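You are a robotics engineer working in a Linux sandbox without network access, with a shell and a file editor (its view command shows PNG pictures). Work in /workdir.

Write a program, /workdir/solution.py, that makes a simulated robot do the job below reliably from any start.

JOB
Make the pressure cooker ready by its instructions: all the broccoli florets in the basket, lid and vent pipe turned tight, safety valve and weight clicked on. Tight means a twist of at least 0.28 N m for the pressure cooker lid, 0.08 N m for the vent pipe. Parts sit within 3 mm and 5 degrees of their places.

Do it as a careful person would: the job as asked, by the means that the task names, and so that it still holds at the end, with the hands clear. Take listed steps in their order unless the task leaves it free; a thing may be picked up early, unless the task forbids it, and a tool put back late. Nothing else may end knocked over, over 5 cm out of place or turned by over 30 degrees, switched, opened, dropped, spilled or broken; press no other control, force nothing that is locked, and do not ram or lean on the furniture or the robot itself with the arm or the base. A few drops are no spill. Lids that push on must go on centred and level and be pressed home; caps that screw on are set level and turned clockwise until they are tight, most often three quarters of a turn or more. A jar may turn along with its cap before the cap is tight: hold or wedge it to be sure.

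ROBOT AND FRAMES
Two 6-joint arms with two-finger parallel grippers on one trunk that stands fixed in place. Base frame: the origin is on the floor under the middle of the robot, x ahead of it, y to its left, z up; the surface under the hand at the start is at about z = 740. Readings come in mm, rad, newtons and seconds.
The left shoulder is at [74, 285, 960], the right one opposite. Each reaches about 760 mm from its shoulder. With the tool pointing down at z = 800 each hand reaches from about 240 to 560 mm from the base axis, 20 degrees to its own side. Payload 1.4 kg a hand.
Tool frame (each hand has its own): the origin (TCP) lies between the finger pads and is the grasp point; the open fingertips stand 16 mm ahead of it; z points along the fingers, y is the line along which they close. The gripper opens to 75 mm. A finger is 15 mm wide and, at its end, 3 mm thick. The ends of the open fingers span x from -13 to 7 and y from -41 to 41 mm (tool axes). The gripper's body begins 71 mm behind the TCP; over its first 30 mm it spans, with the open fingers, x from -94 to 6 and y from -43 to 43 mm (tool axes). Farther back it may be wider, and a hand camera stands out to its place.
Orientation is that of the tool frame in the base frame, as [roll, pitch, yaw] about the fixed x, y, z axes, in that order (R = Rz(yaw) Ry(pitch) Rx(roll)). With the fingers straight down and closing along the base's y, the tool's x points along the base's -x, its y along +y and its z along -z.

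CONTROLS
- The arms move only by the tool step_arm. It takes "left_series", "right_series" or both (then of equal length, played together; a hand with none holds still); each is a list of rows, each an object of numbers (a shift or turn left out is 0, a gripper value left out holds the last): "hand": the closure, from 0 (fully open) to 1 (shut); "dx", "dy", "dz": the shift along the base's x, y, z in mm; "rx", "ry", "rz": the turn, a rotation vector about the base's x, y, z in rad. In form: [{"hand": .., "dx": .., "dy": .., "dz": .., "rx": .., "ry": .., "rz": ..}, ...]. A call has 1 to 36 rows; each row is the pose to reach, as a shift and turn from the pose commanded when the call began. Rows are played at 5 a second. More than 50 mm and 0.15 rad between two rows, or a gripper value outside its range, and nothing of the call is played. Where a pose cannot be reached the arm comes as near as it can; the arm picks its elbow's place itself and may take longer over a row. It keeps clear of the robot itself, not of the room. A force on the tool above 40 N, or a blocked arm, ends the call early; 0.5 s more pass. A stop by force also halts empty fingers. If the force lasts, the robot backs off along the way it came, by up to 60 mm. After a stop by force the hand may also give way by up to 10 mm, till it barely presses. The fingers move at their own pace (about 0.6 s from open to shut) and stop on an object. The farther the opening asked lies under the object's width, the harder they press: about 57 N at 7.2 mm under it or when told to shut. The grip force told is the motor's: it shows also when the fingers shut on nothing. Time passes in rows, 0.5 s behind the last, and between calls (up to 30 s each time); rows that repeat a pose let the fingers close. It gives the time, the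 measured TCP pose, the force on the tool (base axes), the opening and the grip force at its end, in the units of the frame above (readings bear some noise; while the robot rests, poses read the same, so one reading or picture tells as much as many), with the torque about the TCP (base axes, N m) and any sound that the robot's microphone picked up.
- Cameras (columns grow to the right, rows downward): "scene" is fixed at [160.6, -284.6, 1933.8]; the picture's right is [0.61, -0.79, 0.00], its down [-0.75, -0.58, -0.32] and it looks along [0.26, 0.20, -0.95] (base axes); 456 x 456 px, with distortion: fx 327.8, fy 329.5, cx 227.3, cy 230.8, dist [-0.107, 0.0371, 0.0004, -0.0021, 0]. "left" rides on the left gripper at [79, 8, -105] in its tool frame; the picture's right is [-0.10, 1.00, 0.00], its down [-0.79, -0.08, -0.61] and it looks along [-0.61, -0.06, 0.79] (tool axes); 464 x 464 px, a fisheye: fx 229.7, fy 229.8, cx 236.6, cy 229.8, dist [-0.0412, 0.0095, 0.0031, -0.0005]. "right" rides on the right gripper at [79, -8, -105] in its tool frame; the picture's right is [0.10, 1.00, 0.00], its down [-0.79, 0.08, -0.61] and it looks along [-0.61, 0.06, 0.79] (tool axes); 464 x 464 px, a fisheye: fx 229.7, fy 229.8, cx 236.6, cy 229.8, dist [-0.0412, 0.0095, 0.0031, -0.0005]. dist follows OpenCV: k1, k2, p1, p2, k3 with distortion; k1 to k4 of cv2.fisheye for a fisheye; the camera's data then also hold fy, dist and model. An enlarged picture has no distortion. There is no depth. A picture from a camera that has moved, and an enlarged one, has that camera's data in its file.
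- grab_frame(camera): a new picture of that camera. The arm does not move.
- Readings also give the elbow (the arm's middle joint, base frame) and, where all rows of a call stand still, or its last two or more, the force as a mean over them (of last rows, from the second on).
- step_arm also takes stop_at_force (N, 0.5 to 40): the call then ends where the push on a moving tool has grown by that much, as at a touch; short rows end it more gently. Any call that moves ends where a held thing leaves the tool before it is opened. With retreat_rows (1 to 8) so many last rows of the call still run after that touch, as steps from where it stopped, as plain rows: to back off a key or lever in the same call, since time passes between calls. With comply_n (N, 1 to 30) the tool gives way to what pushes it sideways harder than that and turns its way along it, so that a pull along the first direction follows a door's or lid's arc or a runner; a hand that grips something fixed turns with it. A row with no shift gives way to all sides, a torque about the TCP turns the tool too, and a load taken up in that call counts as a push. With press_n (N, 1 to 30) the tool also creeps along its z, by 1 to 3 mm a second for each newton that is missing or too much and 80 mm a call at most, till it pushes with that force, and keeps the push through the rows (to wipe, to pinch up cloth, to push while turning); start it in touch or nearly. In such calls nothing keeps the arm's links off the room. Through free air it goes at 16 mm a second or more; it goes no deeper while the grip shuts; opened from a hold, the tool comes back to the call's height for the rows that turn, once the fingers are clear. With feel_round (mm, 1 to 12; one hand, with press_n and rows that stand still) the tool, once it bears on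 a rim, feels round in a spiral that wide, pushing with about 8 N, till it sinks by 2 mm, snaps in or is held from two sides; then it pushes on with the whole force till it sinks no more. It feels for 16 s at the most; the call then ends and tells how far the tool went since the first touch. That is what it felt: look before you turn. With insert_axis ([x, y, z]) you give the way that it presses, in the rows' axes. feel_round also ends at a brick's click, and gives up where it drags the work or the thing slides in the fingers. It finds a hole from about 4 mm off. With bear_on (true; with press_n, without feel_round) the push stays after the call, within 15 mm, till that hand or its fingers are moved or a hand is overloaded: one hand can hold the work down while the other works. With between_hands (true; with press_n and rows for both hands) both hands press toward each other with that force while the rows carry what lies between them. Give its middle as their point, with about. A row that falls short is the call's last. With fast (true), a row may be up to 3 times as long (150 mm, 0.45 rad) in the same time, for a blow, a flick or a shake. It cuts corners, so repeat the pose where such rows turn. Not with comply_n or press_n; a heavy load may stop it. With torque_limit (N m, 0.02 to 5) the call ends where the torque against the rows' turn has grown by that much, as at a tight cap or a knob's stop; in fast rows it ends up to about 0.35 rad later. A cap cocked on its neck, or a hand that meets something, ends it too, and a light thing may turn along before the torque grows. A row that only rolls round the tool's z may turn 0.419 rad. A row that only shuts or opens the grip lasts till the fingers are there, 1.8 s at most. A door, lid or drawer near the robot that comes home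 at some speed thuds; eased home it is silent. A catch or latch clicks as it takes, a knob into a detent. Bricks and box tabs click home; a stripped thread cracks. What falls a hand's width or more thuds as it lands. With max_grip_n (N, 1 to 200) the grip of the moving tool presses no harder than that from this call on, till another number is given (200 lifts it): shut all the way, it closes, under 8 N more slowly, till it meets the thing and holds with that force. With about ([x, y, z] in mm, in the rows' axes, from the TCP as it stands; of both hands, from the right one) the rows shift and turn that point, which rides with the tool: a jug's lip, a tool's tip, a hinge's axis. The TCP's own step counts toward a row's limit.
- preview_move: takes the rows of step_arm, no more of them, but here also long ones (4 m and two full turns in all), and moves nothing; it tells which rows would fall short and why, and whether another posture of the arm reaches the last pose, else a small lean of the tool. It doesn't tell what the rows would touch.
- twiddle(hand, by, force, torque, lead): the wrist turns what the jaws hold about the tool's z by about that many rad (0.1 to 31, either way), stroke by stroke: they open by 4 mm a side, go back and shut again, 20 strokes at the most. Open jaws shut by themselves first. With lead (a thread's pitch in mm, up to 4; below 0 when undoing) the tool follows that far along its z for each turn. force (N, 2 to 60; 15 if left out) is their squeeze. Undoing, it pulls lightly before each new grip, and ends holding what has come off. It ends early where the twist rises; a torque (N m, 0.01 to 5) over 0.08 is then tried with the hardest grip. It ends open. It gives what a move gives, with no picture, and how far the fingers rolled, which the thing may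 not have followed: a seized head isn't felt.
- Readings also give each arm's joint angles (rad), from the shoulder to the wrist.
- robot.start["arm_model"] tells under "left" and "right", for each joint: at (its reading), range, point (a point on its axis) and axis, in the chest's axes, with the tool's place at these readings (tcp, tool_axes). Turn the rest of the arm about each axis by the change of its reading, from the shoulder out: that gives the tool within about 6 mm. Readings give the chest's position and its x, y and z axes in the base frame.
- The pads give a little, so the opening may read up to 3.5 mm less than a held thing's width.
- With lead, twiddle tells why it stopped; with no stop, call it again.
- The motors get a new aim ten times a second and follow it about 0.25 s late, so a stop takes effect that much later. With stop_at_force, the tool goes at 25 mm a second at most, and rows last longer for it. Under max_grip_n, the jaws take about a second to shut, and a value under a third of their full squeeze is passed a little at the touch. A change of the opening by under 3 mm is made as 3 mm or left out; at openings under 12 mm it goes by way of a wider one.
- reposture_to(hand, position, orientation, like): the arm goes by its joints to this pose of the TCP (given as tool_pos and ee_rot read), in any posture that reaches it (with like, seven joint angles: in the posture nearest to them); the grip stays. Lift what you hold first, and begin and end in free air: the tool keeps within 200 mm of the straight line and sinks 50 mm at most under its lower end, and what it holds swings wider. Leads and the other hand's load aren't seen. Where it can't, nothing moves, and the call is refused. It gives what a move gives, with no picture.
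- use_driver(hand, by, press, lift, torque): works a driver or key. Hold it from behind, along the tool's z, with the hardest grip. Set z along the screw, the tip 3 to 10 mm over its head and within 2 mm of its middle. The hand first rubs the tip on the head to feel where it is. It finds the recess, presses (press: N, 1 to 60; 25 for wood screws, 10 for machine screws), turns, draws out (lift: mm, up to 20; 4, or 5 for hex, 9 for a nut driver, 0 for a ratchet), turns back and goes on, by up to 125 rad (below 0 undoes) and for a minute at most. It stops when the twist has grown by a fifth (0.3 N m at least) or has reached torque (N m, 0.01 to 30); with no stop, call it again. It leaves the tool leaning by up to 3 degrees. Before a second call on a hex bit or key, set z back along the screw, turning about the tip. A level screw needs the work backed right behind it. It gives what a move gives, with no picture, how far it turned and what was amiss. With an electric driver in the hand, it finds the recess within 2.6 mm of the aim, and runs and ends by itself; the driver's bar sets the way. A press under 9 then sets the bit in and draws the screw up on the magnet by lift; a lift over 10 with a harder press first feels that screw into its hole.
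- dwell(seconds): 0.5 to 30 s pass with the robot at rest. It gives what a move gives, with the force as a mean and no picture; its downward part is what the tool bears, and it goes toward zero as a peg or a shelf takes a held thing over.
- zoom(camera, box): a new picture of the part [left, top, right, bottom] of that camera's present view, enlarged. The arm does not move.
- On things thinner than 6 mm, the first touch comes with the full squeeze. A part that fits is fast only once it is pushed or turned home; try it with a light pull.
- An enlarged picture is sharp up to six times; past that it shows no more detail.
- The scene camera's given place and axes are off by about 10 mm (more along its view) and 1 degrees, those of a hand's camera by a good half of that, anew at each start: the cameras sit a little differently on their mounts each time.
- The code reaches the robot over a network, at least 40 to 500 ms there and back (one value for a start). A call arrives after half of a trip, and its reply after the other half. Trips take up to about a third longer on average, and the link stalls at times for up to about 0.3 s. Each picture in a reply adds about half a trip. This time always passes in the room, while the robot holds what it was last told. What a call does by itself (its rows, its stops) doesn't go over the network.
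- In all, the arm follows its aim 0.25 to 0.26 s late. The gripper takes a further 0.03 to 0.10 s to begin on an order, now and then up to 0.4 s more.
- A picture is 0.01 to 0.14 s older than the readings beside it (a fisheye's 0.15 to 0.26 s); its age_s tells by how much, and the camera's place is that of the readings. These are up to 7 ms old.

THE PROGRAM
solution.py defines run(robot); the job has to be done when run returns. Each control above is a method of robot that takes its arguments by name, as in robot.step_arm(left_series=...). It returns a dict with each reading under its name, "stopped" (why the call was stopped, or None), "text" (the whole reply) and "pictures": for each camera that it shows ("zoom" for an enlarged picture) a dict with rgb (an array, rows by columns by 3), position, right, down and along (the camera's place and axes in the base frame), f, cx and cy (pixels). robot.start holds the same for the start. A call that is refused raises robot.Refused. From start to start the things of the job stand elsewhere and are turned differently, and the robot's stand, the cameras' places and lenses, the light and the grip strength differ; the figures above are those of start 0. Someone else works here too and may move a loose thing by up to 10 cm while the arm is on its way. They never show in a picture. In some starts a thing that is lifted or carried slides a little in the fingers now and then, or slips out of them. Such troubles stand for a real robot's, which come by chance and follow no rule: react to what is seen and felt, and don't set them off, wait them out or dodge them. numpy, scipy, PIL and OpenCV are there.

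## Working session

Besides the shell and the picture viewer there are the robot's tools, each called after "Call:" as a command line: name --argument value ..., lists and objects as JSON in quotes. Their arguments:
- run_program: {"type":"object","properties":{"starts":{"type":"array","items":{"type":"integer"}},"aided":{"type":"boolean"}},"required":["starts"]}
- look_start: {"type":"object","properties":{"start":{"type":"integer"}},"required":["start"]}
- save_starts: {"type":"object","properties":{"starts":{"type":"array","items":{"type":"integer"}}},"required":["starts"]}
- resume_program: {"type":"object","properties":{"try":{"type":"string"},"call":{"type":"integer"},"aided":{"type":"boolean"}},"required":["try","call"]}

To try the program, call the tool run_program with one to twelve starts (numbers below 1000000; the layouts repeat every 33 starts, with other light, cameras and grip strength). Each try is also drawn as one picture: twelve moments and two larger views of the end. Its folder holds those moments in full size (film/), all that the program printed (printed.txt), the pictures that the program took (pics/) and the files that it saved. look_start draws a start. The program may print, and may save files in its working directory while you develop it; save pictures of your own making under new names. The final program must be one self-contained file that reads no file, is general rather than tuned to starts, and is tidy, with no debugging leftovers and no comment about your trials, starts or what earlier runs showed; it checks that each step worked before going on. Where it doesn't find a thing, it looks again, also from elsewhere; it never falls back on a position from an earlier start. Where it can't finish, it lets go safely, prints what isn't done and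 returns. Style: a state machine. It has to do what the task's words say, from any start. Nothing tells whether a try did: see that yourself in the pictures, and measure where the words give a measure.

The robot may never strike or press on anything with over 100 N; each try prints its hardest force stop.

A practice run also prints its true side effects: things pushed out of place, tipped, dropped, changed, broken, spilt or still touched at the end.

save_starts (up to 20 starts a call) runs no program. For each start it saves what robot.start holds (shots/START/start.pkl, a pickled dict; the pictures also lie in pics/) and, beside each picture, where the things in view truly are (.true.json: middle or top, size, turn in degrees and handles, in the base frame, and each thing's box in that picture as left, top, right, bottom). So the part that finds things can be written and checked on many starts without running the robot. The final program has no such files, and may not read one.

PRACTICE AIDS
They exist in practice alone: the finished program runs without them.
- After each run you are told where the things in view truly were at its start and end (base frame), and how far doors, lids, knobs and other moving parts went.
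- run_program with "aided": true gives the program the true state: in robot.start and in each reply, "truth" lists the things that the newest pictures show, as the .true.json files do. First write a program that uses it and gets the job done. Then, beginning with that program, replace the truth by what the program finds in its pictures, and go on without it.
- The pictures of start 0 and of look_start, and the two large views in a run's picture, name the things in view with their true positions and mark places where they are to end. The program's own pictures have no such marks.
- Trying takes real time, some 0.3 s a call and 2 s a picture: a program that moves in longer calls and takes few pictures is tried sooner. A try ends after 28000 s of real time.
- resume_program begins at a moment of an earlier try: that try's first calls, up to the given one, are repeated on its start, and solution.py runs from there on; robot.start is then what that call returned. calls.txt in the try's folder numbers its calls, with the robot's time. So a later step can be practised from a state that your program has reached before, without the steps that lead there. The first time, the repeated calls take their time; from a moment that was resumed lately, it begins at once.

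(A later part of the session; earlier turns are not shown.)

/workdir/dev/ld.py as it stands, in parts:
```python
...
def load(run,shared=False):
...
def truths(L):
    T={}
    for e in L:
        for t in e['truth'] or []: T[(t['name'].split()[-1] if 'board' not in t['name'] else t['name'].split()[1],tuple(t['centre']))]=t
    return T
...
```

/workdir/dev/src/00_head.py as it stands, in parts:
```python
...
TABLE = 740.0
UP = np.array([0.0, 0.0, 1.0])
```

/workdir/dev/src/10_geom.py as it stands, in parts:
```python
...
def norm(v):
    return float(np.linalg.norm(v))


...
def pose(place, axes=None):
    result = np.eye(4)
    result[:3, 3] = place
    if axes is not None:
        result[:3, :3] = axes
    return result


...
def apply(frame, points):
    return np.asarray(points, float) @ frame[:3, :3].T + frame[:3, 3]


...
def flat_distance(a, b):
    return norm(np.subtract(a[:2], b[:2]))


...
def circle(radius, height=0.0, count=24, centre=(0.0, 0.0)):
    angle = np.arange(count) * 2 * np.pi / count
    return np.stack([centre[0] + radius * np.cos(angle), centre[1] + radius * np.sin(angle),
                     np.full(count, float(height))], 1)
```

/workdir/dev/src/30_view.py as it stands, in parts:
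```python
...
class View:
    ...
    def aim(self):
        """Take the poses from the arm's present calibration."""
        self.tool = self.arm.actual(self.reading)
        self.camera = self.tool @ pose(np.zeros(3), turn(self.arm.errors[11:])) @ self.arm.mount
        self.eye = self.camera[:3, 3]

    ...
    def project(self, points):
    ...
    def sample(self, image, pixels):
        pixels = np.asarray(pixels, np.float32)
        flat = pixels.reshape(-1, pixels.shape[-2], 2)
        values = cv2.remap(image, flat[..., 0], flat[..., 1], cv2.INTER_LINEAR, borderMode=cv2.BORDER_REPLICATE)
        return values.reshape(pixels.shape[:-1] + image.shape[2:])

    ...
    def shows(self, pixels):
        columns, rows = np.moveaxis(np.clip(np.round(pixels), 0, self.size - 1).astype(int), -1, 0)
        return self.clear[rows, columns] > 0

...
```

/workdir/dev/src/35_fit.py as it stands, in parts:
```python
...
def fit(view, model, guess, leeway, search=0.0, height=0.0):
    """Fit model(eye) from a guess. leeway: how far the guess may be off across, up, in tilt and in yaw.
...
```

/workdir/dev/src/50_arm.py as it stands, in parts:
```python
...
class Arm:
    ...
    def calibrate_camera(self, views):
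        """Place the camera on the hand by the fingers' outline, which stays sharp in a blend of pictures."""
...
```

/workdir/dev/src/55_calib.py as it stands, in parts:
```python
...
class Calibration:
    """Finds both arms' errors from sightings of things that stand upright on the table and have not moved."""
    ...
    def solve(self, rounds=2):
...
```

```bash
cd /workdir && cat > dev/src/57_search.py <<'E'


# ---------------------------------------------------------------- searching the table

CELL = 3.0
GRID = np.stack(np.meshgrid(np.arange(130, 1000, CELL), np.arange(-750, 870, CELL), indexing="ij"), -1)


def plan_view(view, height):
    """The picture laid onto a level plane, and where it shows that plane well."""
    points = np.dstack([GRID, np.full(GRID.shape[:2], height)])
    pixels = view.project(points)
    steep = np.linalg.norm(points - view.eye, axis=-1) < 2.6 * (view.eye[2] - height)
    return view.sample(view.sharp, pixels), view.shows(pixels) & steep


def tints(logs):
    """Red over green, green over blue, and green, as logarithms."""
    return logs @ np.array([[1, 0, 0], [-1, 1, 1], [0, -1, 0]], np.float32)


def table_tint(views):
    """The commonest colour on the table's level before the robot."""
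    samples = []
    for view in views:
        image, shown = plan_view(view, TABLE)
        samples.append(tints(image[shown & (np.abs(GRID - [520, 60]) < [200, 450]).all(2)]))
    samples = np.vstack(samples)
    tint = np.median(samples, 0)
    for _ in range(3):
        tint = np.median(samples[np.linalg.norm(samples[:, :2] - tint[:2], axis=1) < 0.2], 0)
    return tint


def circle_places(view, radius, height, count=4):
    """Where the picture shows circles of about that radius at about that height."""
    image, shown = plan_view(view, height)
    slope = cv2.Sobel(image, cv2.CV_32F, 0, 1) + 1j * cv2.Sobel(image, cv2.CV_32F, 1, 0)
    slope = (slope * slope).sum(2) / ((np.abs(slope) ** 2).sum(2) + 1.0) * shown
    steps = np.arange(-int(1.2 * radius / CELL), int(1.2 * radius / CELL) + 1) * CELL
    offsets, votes = steps[:, None] + 1j * steps, 0
    for scale in (0.93, 1.0, 1.07):
        band = np.exp(-0.5 * ((np.abs(offsets) - scale * radius) / 3) ** 2)
        kernel = band / band.sum() * np.exp(2j * np.angle(offsets))
        votes = np.maximum(votes, sum(cv2.filter2D(part(slope), -1, part(kernel), borderType=cv2.BORDER_CONSTANT)
                                      for part in (np.real, np.imag)))
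    tops = (votes == ndimage.maximum_filter(votes, 15)) & (votes > 0.2)
    return GRID[tops][np.argsort(-votes[tops])[:count]]


def coloured_right(view, frame, bands):
    """Whether circles round the thing's middle are as warm in colour, beside the table's, as they should be."""
    for radius, height, least, most in bands:
        pixels = view.project(apply(frame, circle(radius, height)))
        warmth = (tints(view.sample(view.sharp, pixels)) - view.arm.table_tint)[view.shows(pixels), :2].sum(1)
        if len(warmth) and np.mean((warmth > least) & (warmth < most)) < 0.6:
            return False
    return True


def best_cluster(votes, width):
    """Of (place, merit, ...) tuples, those around the place that has most merit near it."""
    def near(vote):
        return [other for other in votes if flat_distance(vote[0], other[0]) < width]
    return max((near(vote) for vote in votes), key=lambda group: sum(one[1] for one in group), default=[])


def round_sightings(thing, views):
    """Fits of a big round thing that agree with each other, as (place, merit, view, fit)."""
    votes = []
    for view in views:
        for x, y in circle_places(view, thing.radius - 2, thing.level + thing.pivot):
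            found = fit(view, thing.edges, pose([x, y, thing.level]), (18, 18, 0.05, 0.01), 12, thing.pivot)
            if found.seen > 0.45 and found.score > 0.48 and coloured_right(view, found.frame, thing.bands):
                merit = (found.score - 0.35) * np.exp(-0.5 * ((found.place[2] - thing.level) / 30) ** 2)
                votes.append((found.place, merit, view, found))
    return best_cluster(votes, 55)
E
cat > dev/src/45_things.py <<'E'


STEEL, WOOD, RUBBER = (-0.9, -0.24), (-0.3, 1.0), (-3.0, -0.75)


class Thing:
    """A part, and where it was last seen. Its edges are fitted about the point at the pivot's height."""

    def __init__(self, name, radius, top, edges, pivot, bands=(), level=TABLE):
        self.name, self.radius, self.top, self.edges, self.pivot, self.bands = name, radius, top, edges, pivot, bands
        self.level = level
        self.frame = None
        self.mark = object()

    @property
    def place(self):
        return self.frame[:3, 3]


def all_things():
    return [Thing("pot", 92, 114, pot_edges, 112, [(55, 112, *STEEL), (105, 112, *WOOD)]),
            Thing("lid", 98, 58, lid_edges, 14, [(60, 24, *STEEL), (110, 14, *WOOD)]),
            Thing("basket", 73, 74, basket_edges, 40, [(50, 40, *STEEL), (85, 40, *WOOD)]),
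            Thing("trivet", 73, 25, trivet_edges, 23, [(45, 23, *WOOD), (85, 23, *WOOD), (70.5, 23, -0.75, 0.2)]),
            Thing("ring", 87, 9, ring_edges, 4.5, [(82.5, 4.5, *RUBBER)], TABLE + 15)]
E
cat > tmp/t8.py <<'E'
import sys; sys.path.insert(0,'dev'); sys.path.insert(0,'tmp')
from geo import *
import time
def prep(run):
    L=load(run,True); arms={e['side']:e['arm'] for e in L}
    for s,a in arms.items():
        a.calibrate_camera([e['v'] for e in L if e['side']==s and e['tag']=='tips'])
    V=[e['v'] for e in L if e['tag']=='survey']
    for v in V: v.aim()
    for a in arms.values(): a.table_tint=table_tint([v for v in V if v.arm is a])
    return L,arms,V,{k[0]:np.array(t['centre']) for k,t in truths(L).items()}
def survey(k,verbose=True):
    L,arms,V,T=prep('008_start%d'%k); TH=all_things()[:5]
    t0=time.time()
    for rnd in range(1):
        C=Calibration(arms.values()); ns=[]
        for th in TH:
            S=round_sightings(th,V); ns.append(len(S))
            for p,m,v,F in S: C.add(v,F.frame,th,th.level)
        C.solve(4)
        for v in V: v.aim()
        if verbose: print(k,ns,np.array([C.marks[th.mark]-T[th.name][:2] for th in TH]).round(0).tolist(),'%.1fs'%(time.time()-t0))
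    for th in TH: th.frame=pose([*C.marks[th.mark],th.level])
    if verbose:
      for a in arms.values(): print('   ',np.degrees(a.errors[:8]).round(1),a.errors[8:11].round(1),np.degrees(a.errors[11:]).round(1),a.table_tint)
    return L,arms,V,T,TH
if __name__=='__main__':
  ims=[]
  for k in map(int,sys.argv[1:]):
    L,arms,V,T,TH=survey(k)
    st=[]
    for v in V:
        im,ok=plan_view(v,TABLE); im=tints(im)-v.arm.table_tint; im[~ok]=np.nan; st.append(im)
    m=np.nan_to_num(np.nanmedian(st,0),nan=-3)+[.45,.3,4.5]
    rgb=np.exp(np.dstack([m[...,2]+m[...,0],m[...,2],m[...,2]-m[...,1]])); ims.append(np.clip(rgb,0,255).astype(np.uint8)[::-1,::-1])
  cv2.imwrite('tmp/a.png',np.vstack([np.hstack(ims[i:i+2]) for i in range(0,len(ims),2)])[...,::-1])
E
python3 tmp/t8.py 0 2 3 4 5 6 10 11 2>&1 | grep -v -i warn
```

```text
  m=np.nan_to_num(np.nanmedian(st,0),nan=-3)+[.45,.3,4.5]
0 [7, 7, 6, 7, 6] [[-3.0, 1.0], [-0.0, 0.0], [-1.0, 1.0], [1.0, 0.0], [-1.0, 2.0]] 8.9s
    [ 0.  -0.3 -0.2 -0.1 -0.3 -0.1  1.3 -1.4] [-0.4 -0.5  1.1] [ 0.1 -0.1 -0. ] [0.43 0.38 4.39]
    [-0.3 -0.4  0.  -0.1  0.1  0.5  0.9  1.9] [0.4 0.5 0.1] [-0.2 -0.2 -0. ] [0.32 0.34 4.45]
2 [1, 4, 8, 5, 8] [[-21.0, -30.0], [0.0, 4.0], [3.0, 2.0], [1.0, 1.0], [1.0, 5.0]] 8.2s
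    [ 0.2 -0.2  0.1 -0.1 -0.2  0.4  0.  -2.3] [ 1.  -0.3  0.8] [ 0.2 -0.3 -0. ] [0.33 0.3  4.31]
    [-0.6 -0.1  0.2  0.2 -1.  -2.   1.8  5.7] [-1.   0.3  1.1] [-0.2 -0.4 -0. ] [0.35 0.31 4.53]
3 [8, 5, 8, 5, 8] [[3.0, -3.0], [3.0, -3.0], [4.0, -2.0], [5.0, -2.0], [2.0, -0.0]] 8.9s
    [ 0.1 -0.3 -0.1 -0.1 -0.3 -0.6 -0.3 -0. ] [ 0.5 -1.5  0.6] [-0.  -0.2 -0. ] [0.37 0.35 4.21]
    [ 0.   0.2  0.3  0.1 -0.7 -1.3 -1.1  0. ] [-0.5  1.5  1.5] [-0.2 -0.3 -0.1] [0.36 0.31 4.2 ]
4 [8, 6, 7, 6, 8] [[5.0, -2.0], [3.0, -4.0], [4.0, -2.0], [7.0, -2.0], [3.0, -2.0]] 8.5s
    [-0.  -0.1 -0.4  0.  -0.9 -1.6  1.2 -0.7] [-1.  -1.7  1.5] [-0.1 -0.  -0. ] [0.39 0.36 4.37]
    [ 0.1  0.   0.  -0.  -0.5 -0.2 -1.  -2.1] [1.  1.7 1.6] [-0.1 -0.3 -0. ] [0.36 0.32 4.27]
5 [7, 7, 8, 7, 6] [[-8.0, 0.0], [-7.0, 3.0], [-4.0, 2.0], [-6.0, 0.0], [-1.0, 6.0]] 9.2s
    [ 0.1 -0.5  0.4 -0.4  0.9  2.2 -0.6 -2. ] [ 3.  -1.  -0.4] [ 0.1 -0.2 -0. ] [0.4  0.34 4.31]
    [-0.3 -0.2  0.5 -0.  -0.3 -0.5  0.8  1.2] [-3.   1.   0.6] [-0.5 -0.4 -0.1] [0.32 0.27 4.45]
6 [4, 7, 9, 6, 8] [[-4.0, 1.0], [-7.0, 3.0], [-3.0, -1.0], [-3.0, 1.0], [-2.0, 2.0]] 8.6s
    [ 0.  -0.3 -0.2 -0.2 -0.1  0.8  1.   0.7] [ 0.4 -1.5  0.9] [ 0.1 -0.1  0. ] [0.32 0.33 4.52]
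    [-0.  -0.   0.3 -0.1 -0.3 -0.3 -0.4 -2.5] [-0.4  1.5  0.6] [-0.3 -0.3 -0.1] [0.31 0.31 4.51]
10 [7, 5, 7, 4, 7] [[2.0, 1.0], [1.0, 2.0], [3.0, 0.0], [1.0, 2.0], [2.0, 1.0]] 8.7s
    [ 0.  -0.3  0.  -0.2 -0.3  0.2  1.4  0.8] [ 0.9 -2.6  1. ] [ 0. -0.  0.] [0.34 0.3  4.63]
    [-0.  -0.   0.3  0.  -0.8 -1.  -0.6  0.5] [-0.9  2.6  1.4] [-0.5 -0.2 -0.1] [0.33 0.29 4.66]
11 [7, 2, 8, 5, 7] [[-2.0, -1.0], [6.0, -13.0], [-6.0, -2.0], [7.0, -5.0], [-9.0, -4.0]] 8.1s
    [-0.1 -0.1 -0.8 -0.2 -0.8 -2.3  1.6  4.6] [-2.4 -1.8  0.1] [ 0.1 -0.2  0.1] [0.37 0.32 4.38]
    [ 0.2 -0.2 -0.  -0.2  0.5  2.3 -1.9  0.7] [2.4 1.8 0.9] [-0.2 -0.2 -0. ] [0.39 0.32 4.5 ]
```

View /workdir/tmp/a.png

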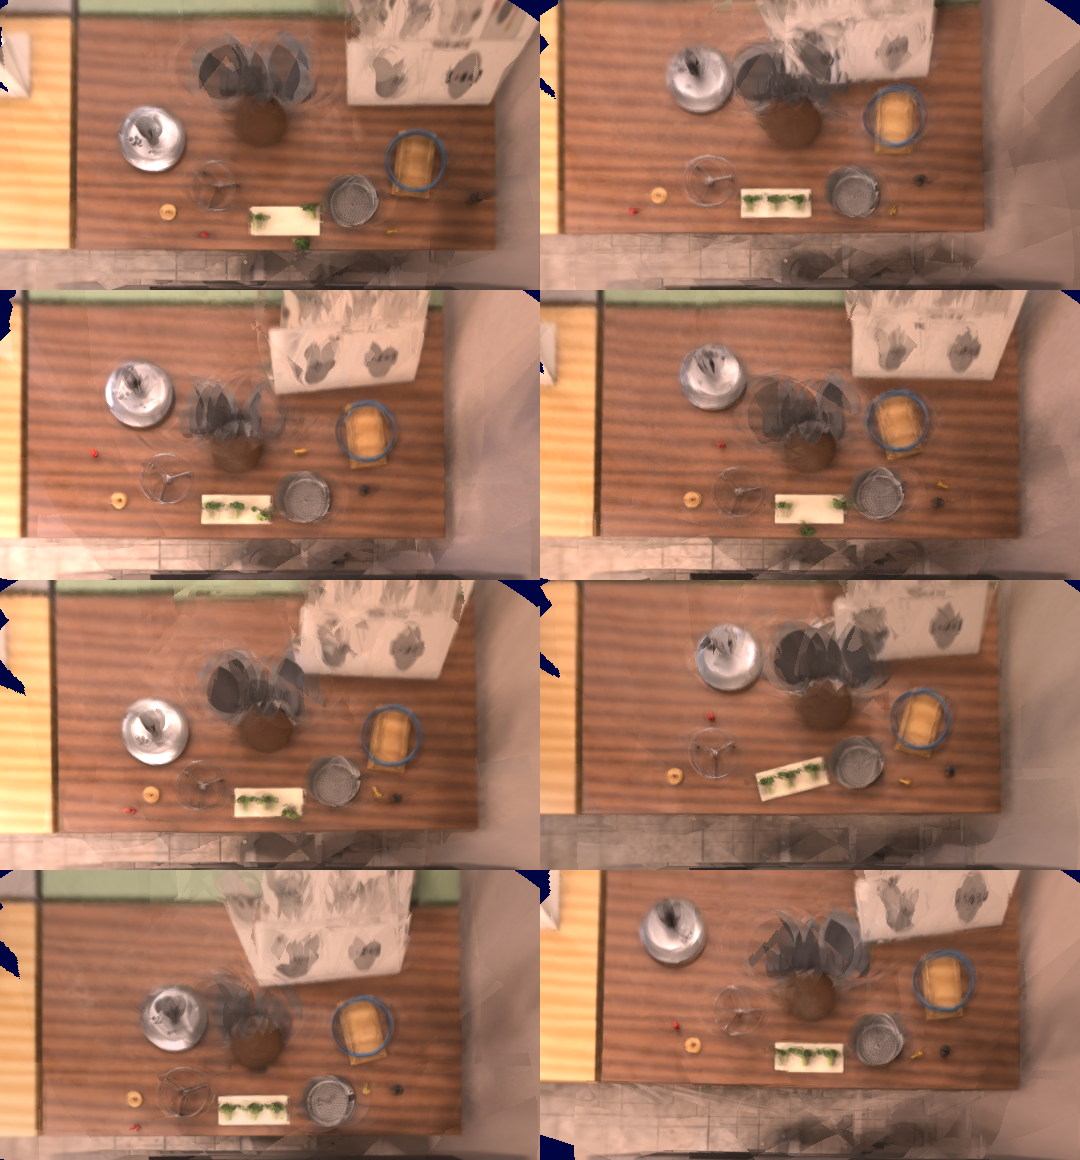

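```bash
cd /workdir && sed -i 's/\[(55, 112, \*STEEL), (105, 112, \*WOOD)\]/[(55, 112, *STEEL)]/' dev/src/45_things.py && sed -i 's/(warmth < most)) < 0.6/(warmth < most)) < 0.5/' dev/src/57_search.py && cat > tmp/t9.py <<'E'
import sys; sys.path.insert(0,'dev'); sys.path.insert(0,'tmp')
from t8 import *
import warnings; warnings.simplefilter('ignore')
D={}; S={}
for k in (0,2,3,4,5,6,10,11):
    L,arms,V,T,TH=survey(k,False); TT=truths(L)
    S[k]=({s:(a.mount,a.errors,a.table_tint) for s,a in arms.items()},{t.name:t.frame for t in TH})
    off=np.mean([t.place[:2]-T[t.name][:2] for t in TH],0)
    b=T['holder']*0+[335,10,0]; dx=round((T['holder'][0]-360)/50)*50; dy=round((T['holder'][1]-360)/50)*50
    pts={n:[np.array(t['centre'])+np.r_[off,0] for kk,t in TT.items() if kk[0]==n] for n in ('valve','pipe','weight','floret','holder','drying','prep')}
    for n,ps in pts.items():
        for p in ps:
            for v in V:
                if norm(p-v.eye)>560: continue
                p2=p+{'weight':8,'valve':4}.get(n,0)*UP+({'holder':[15,0,4],'prep':[-30,35,4]}.get(n,[0,0,0]))
                u=v.project(p2[None])
                if not v.shows(u)[0]: continue
                g=np.stack(np.meshgrid(np.arange(-4,5),np.arange(-4,5)),-1).reshape(-1,2)*(2 if n=='floret' else 1)
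                t=tints(v.sample(v.sharp,u+g))-v.arm.table_tint
                key={'valve':t[:,0],'pipe':t[:,1]-t[:,0],'weight':-t[:,0]-t[:,1]-t[:,2]*.5,'floret':-t[:,0]}.get(n,-np.abs(g).sum(1))
                D.setdefault(n,[]).append(np.median(t[np.argsort(-key)[:12]],0))
    for n,p in (('wall',[450+dx,-700+dy,740]),('floor',[230+dx,250+dy,740]),('yellow',[450+dx,700+dy,740]),('card',T['leaflet']*[1,1,0]+[0,0,740])):
        for v in V:
            u=v.project(np.array([p],float))
            if v.shows(u)[0]: D.setdefault(n,[]).append(tints(v.sample(v.sharp,u))[0]-v.arm.table_tint)
    for v in V:
        X=np.random.default_rng(0).uniform([280+dx,480+dy,740],[480+dx,620+dy,740],(30,3)); X=np.vstack([X,X*[1,-1,1]+[0,2*dy,0]]); u=v.project(X); D.setdefault('table',[]).extend((tints(v.sample(v.sharp,u))-v.arm.table_tint)[v.shows(u)])
pickle.dump(S,open('tmp/surveys.pkl','wb'))
for n,d in D.items(): print('%-8s'%n,len(d),*[np.percentile(np.array(d)[:,i],[3,15,50,85,97]) for i in range(3)])
E
python3 tmp/t9.py
```

```text
Traceback (most recent call last):
  File "/workdir/tmp/t9.py", line 22, in <module>
    for n,p in (('wall',[450+dx,-700+dy,740]),('floor',[230+dx,250+dy,740]),('yellow',[450+dx,700+dy,740]),('card',T['leaflet']*[1,1,0]+[0,0,740])):
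                                                                                                                   ~^^^^^^^^^^^
KeyError: 'leaflet'
```

```bash
cd /workdir && sed -i "s/T\['leaflet'\]/T.get('leaflet',np.zeros(3))/" tmp/t9.py && python3 tmp/t9.py
```

```text
valve    25 [0.72 0.76 0.85 0.96 0.98] [-0.12 -0.11  0.01  0.1   0.12] [-1.22 -1.11 -0.78 -0.19 -0.12]
pipe     42 [-0.09 -0.06  0.01  0.04  0.07] [0.39 0.46 0.58 0.66 0.72] [-0.19 -0.08  0.11  0.46  0.66]
weight   33 [-0.21 -0.2  -0.16 -0.15 -0.12] [-0.2  -0.19 -0.16 -0.13 -0.12] [-1.26 -1.12 -0.9  -0.77 -0.63]
floret   145 [-0.6  -0.59 -0.57 -0.52 -0.5 ] [0.29 0.31 0.34 0.39 0.42] [-0.39 -0.29 -0.04  0.17  0.25]
holder   30 [-0.12 -0.1  -0.08 -0.06  0.05] [0.1  0.11 0.15 0.17 0.35] [-0.13  0.54  0.69  0.78  0.85]
drying   37 [-0.08 -0.06 -0.03 -0.01  0.01] [0.1  0.13 0.18 0.22 0.24] [0.16 0.28 0.46 0.57 0.61]
prep     43 [-0.34 -0.3  -0.24 -0.22 -0.21] [-0.19 -0.13 -0.09 -0.07 -0.06] [0.75 0.87 0.94 1.   1.06]
wall     21 [-0.22 -0.21 -0.18 -0.17 -0.16] [-0.2  -0.19 -0.17 -0.15 -0.13] [0.02 0.16 0.27 0.38 0.46]
floor    34 [-0.25 -0.21 -0.19 -0.17 -0.16] [-0.22 -0.17 -0.14 -0.11 -0.09] [-0.82 -0.24  0.24  0.58  0.8 ]
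yellow   23 [-0.19 -0.16 -0.11 -0.08 -0.06] [-0.05 -0.    0.12  0.17  0.21] [0.63 0.71 0.8  0.93 0.98]
card     38 [-0.27 -0.25 -0.24 -0.22 -0.19] [-0.27 -0.23 -0.18 -0.15 -0.12] [-0.54 -0.5   0.29  0.75  0.8 ]
table    1951 [-0.14 -0.05  0.02  0.06  0.08] [-0.19 -0.07  0.03  0.08  0.11] [-0.5  -0.35 -0.03  0.36  0.57]
```

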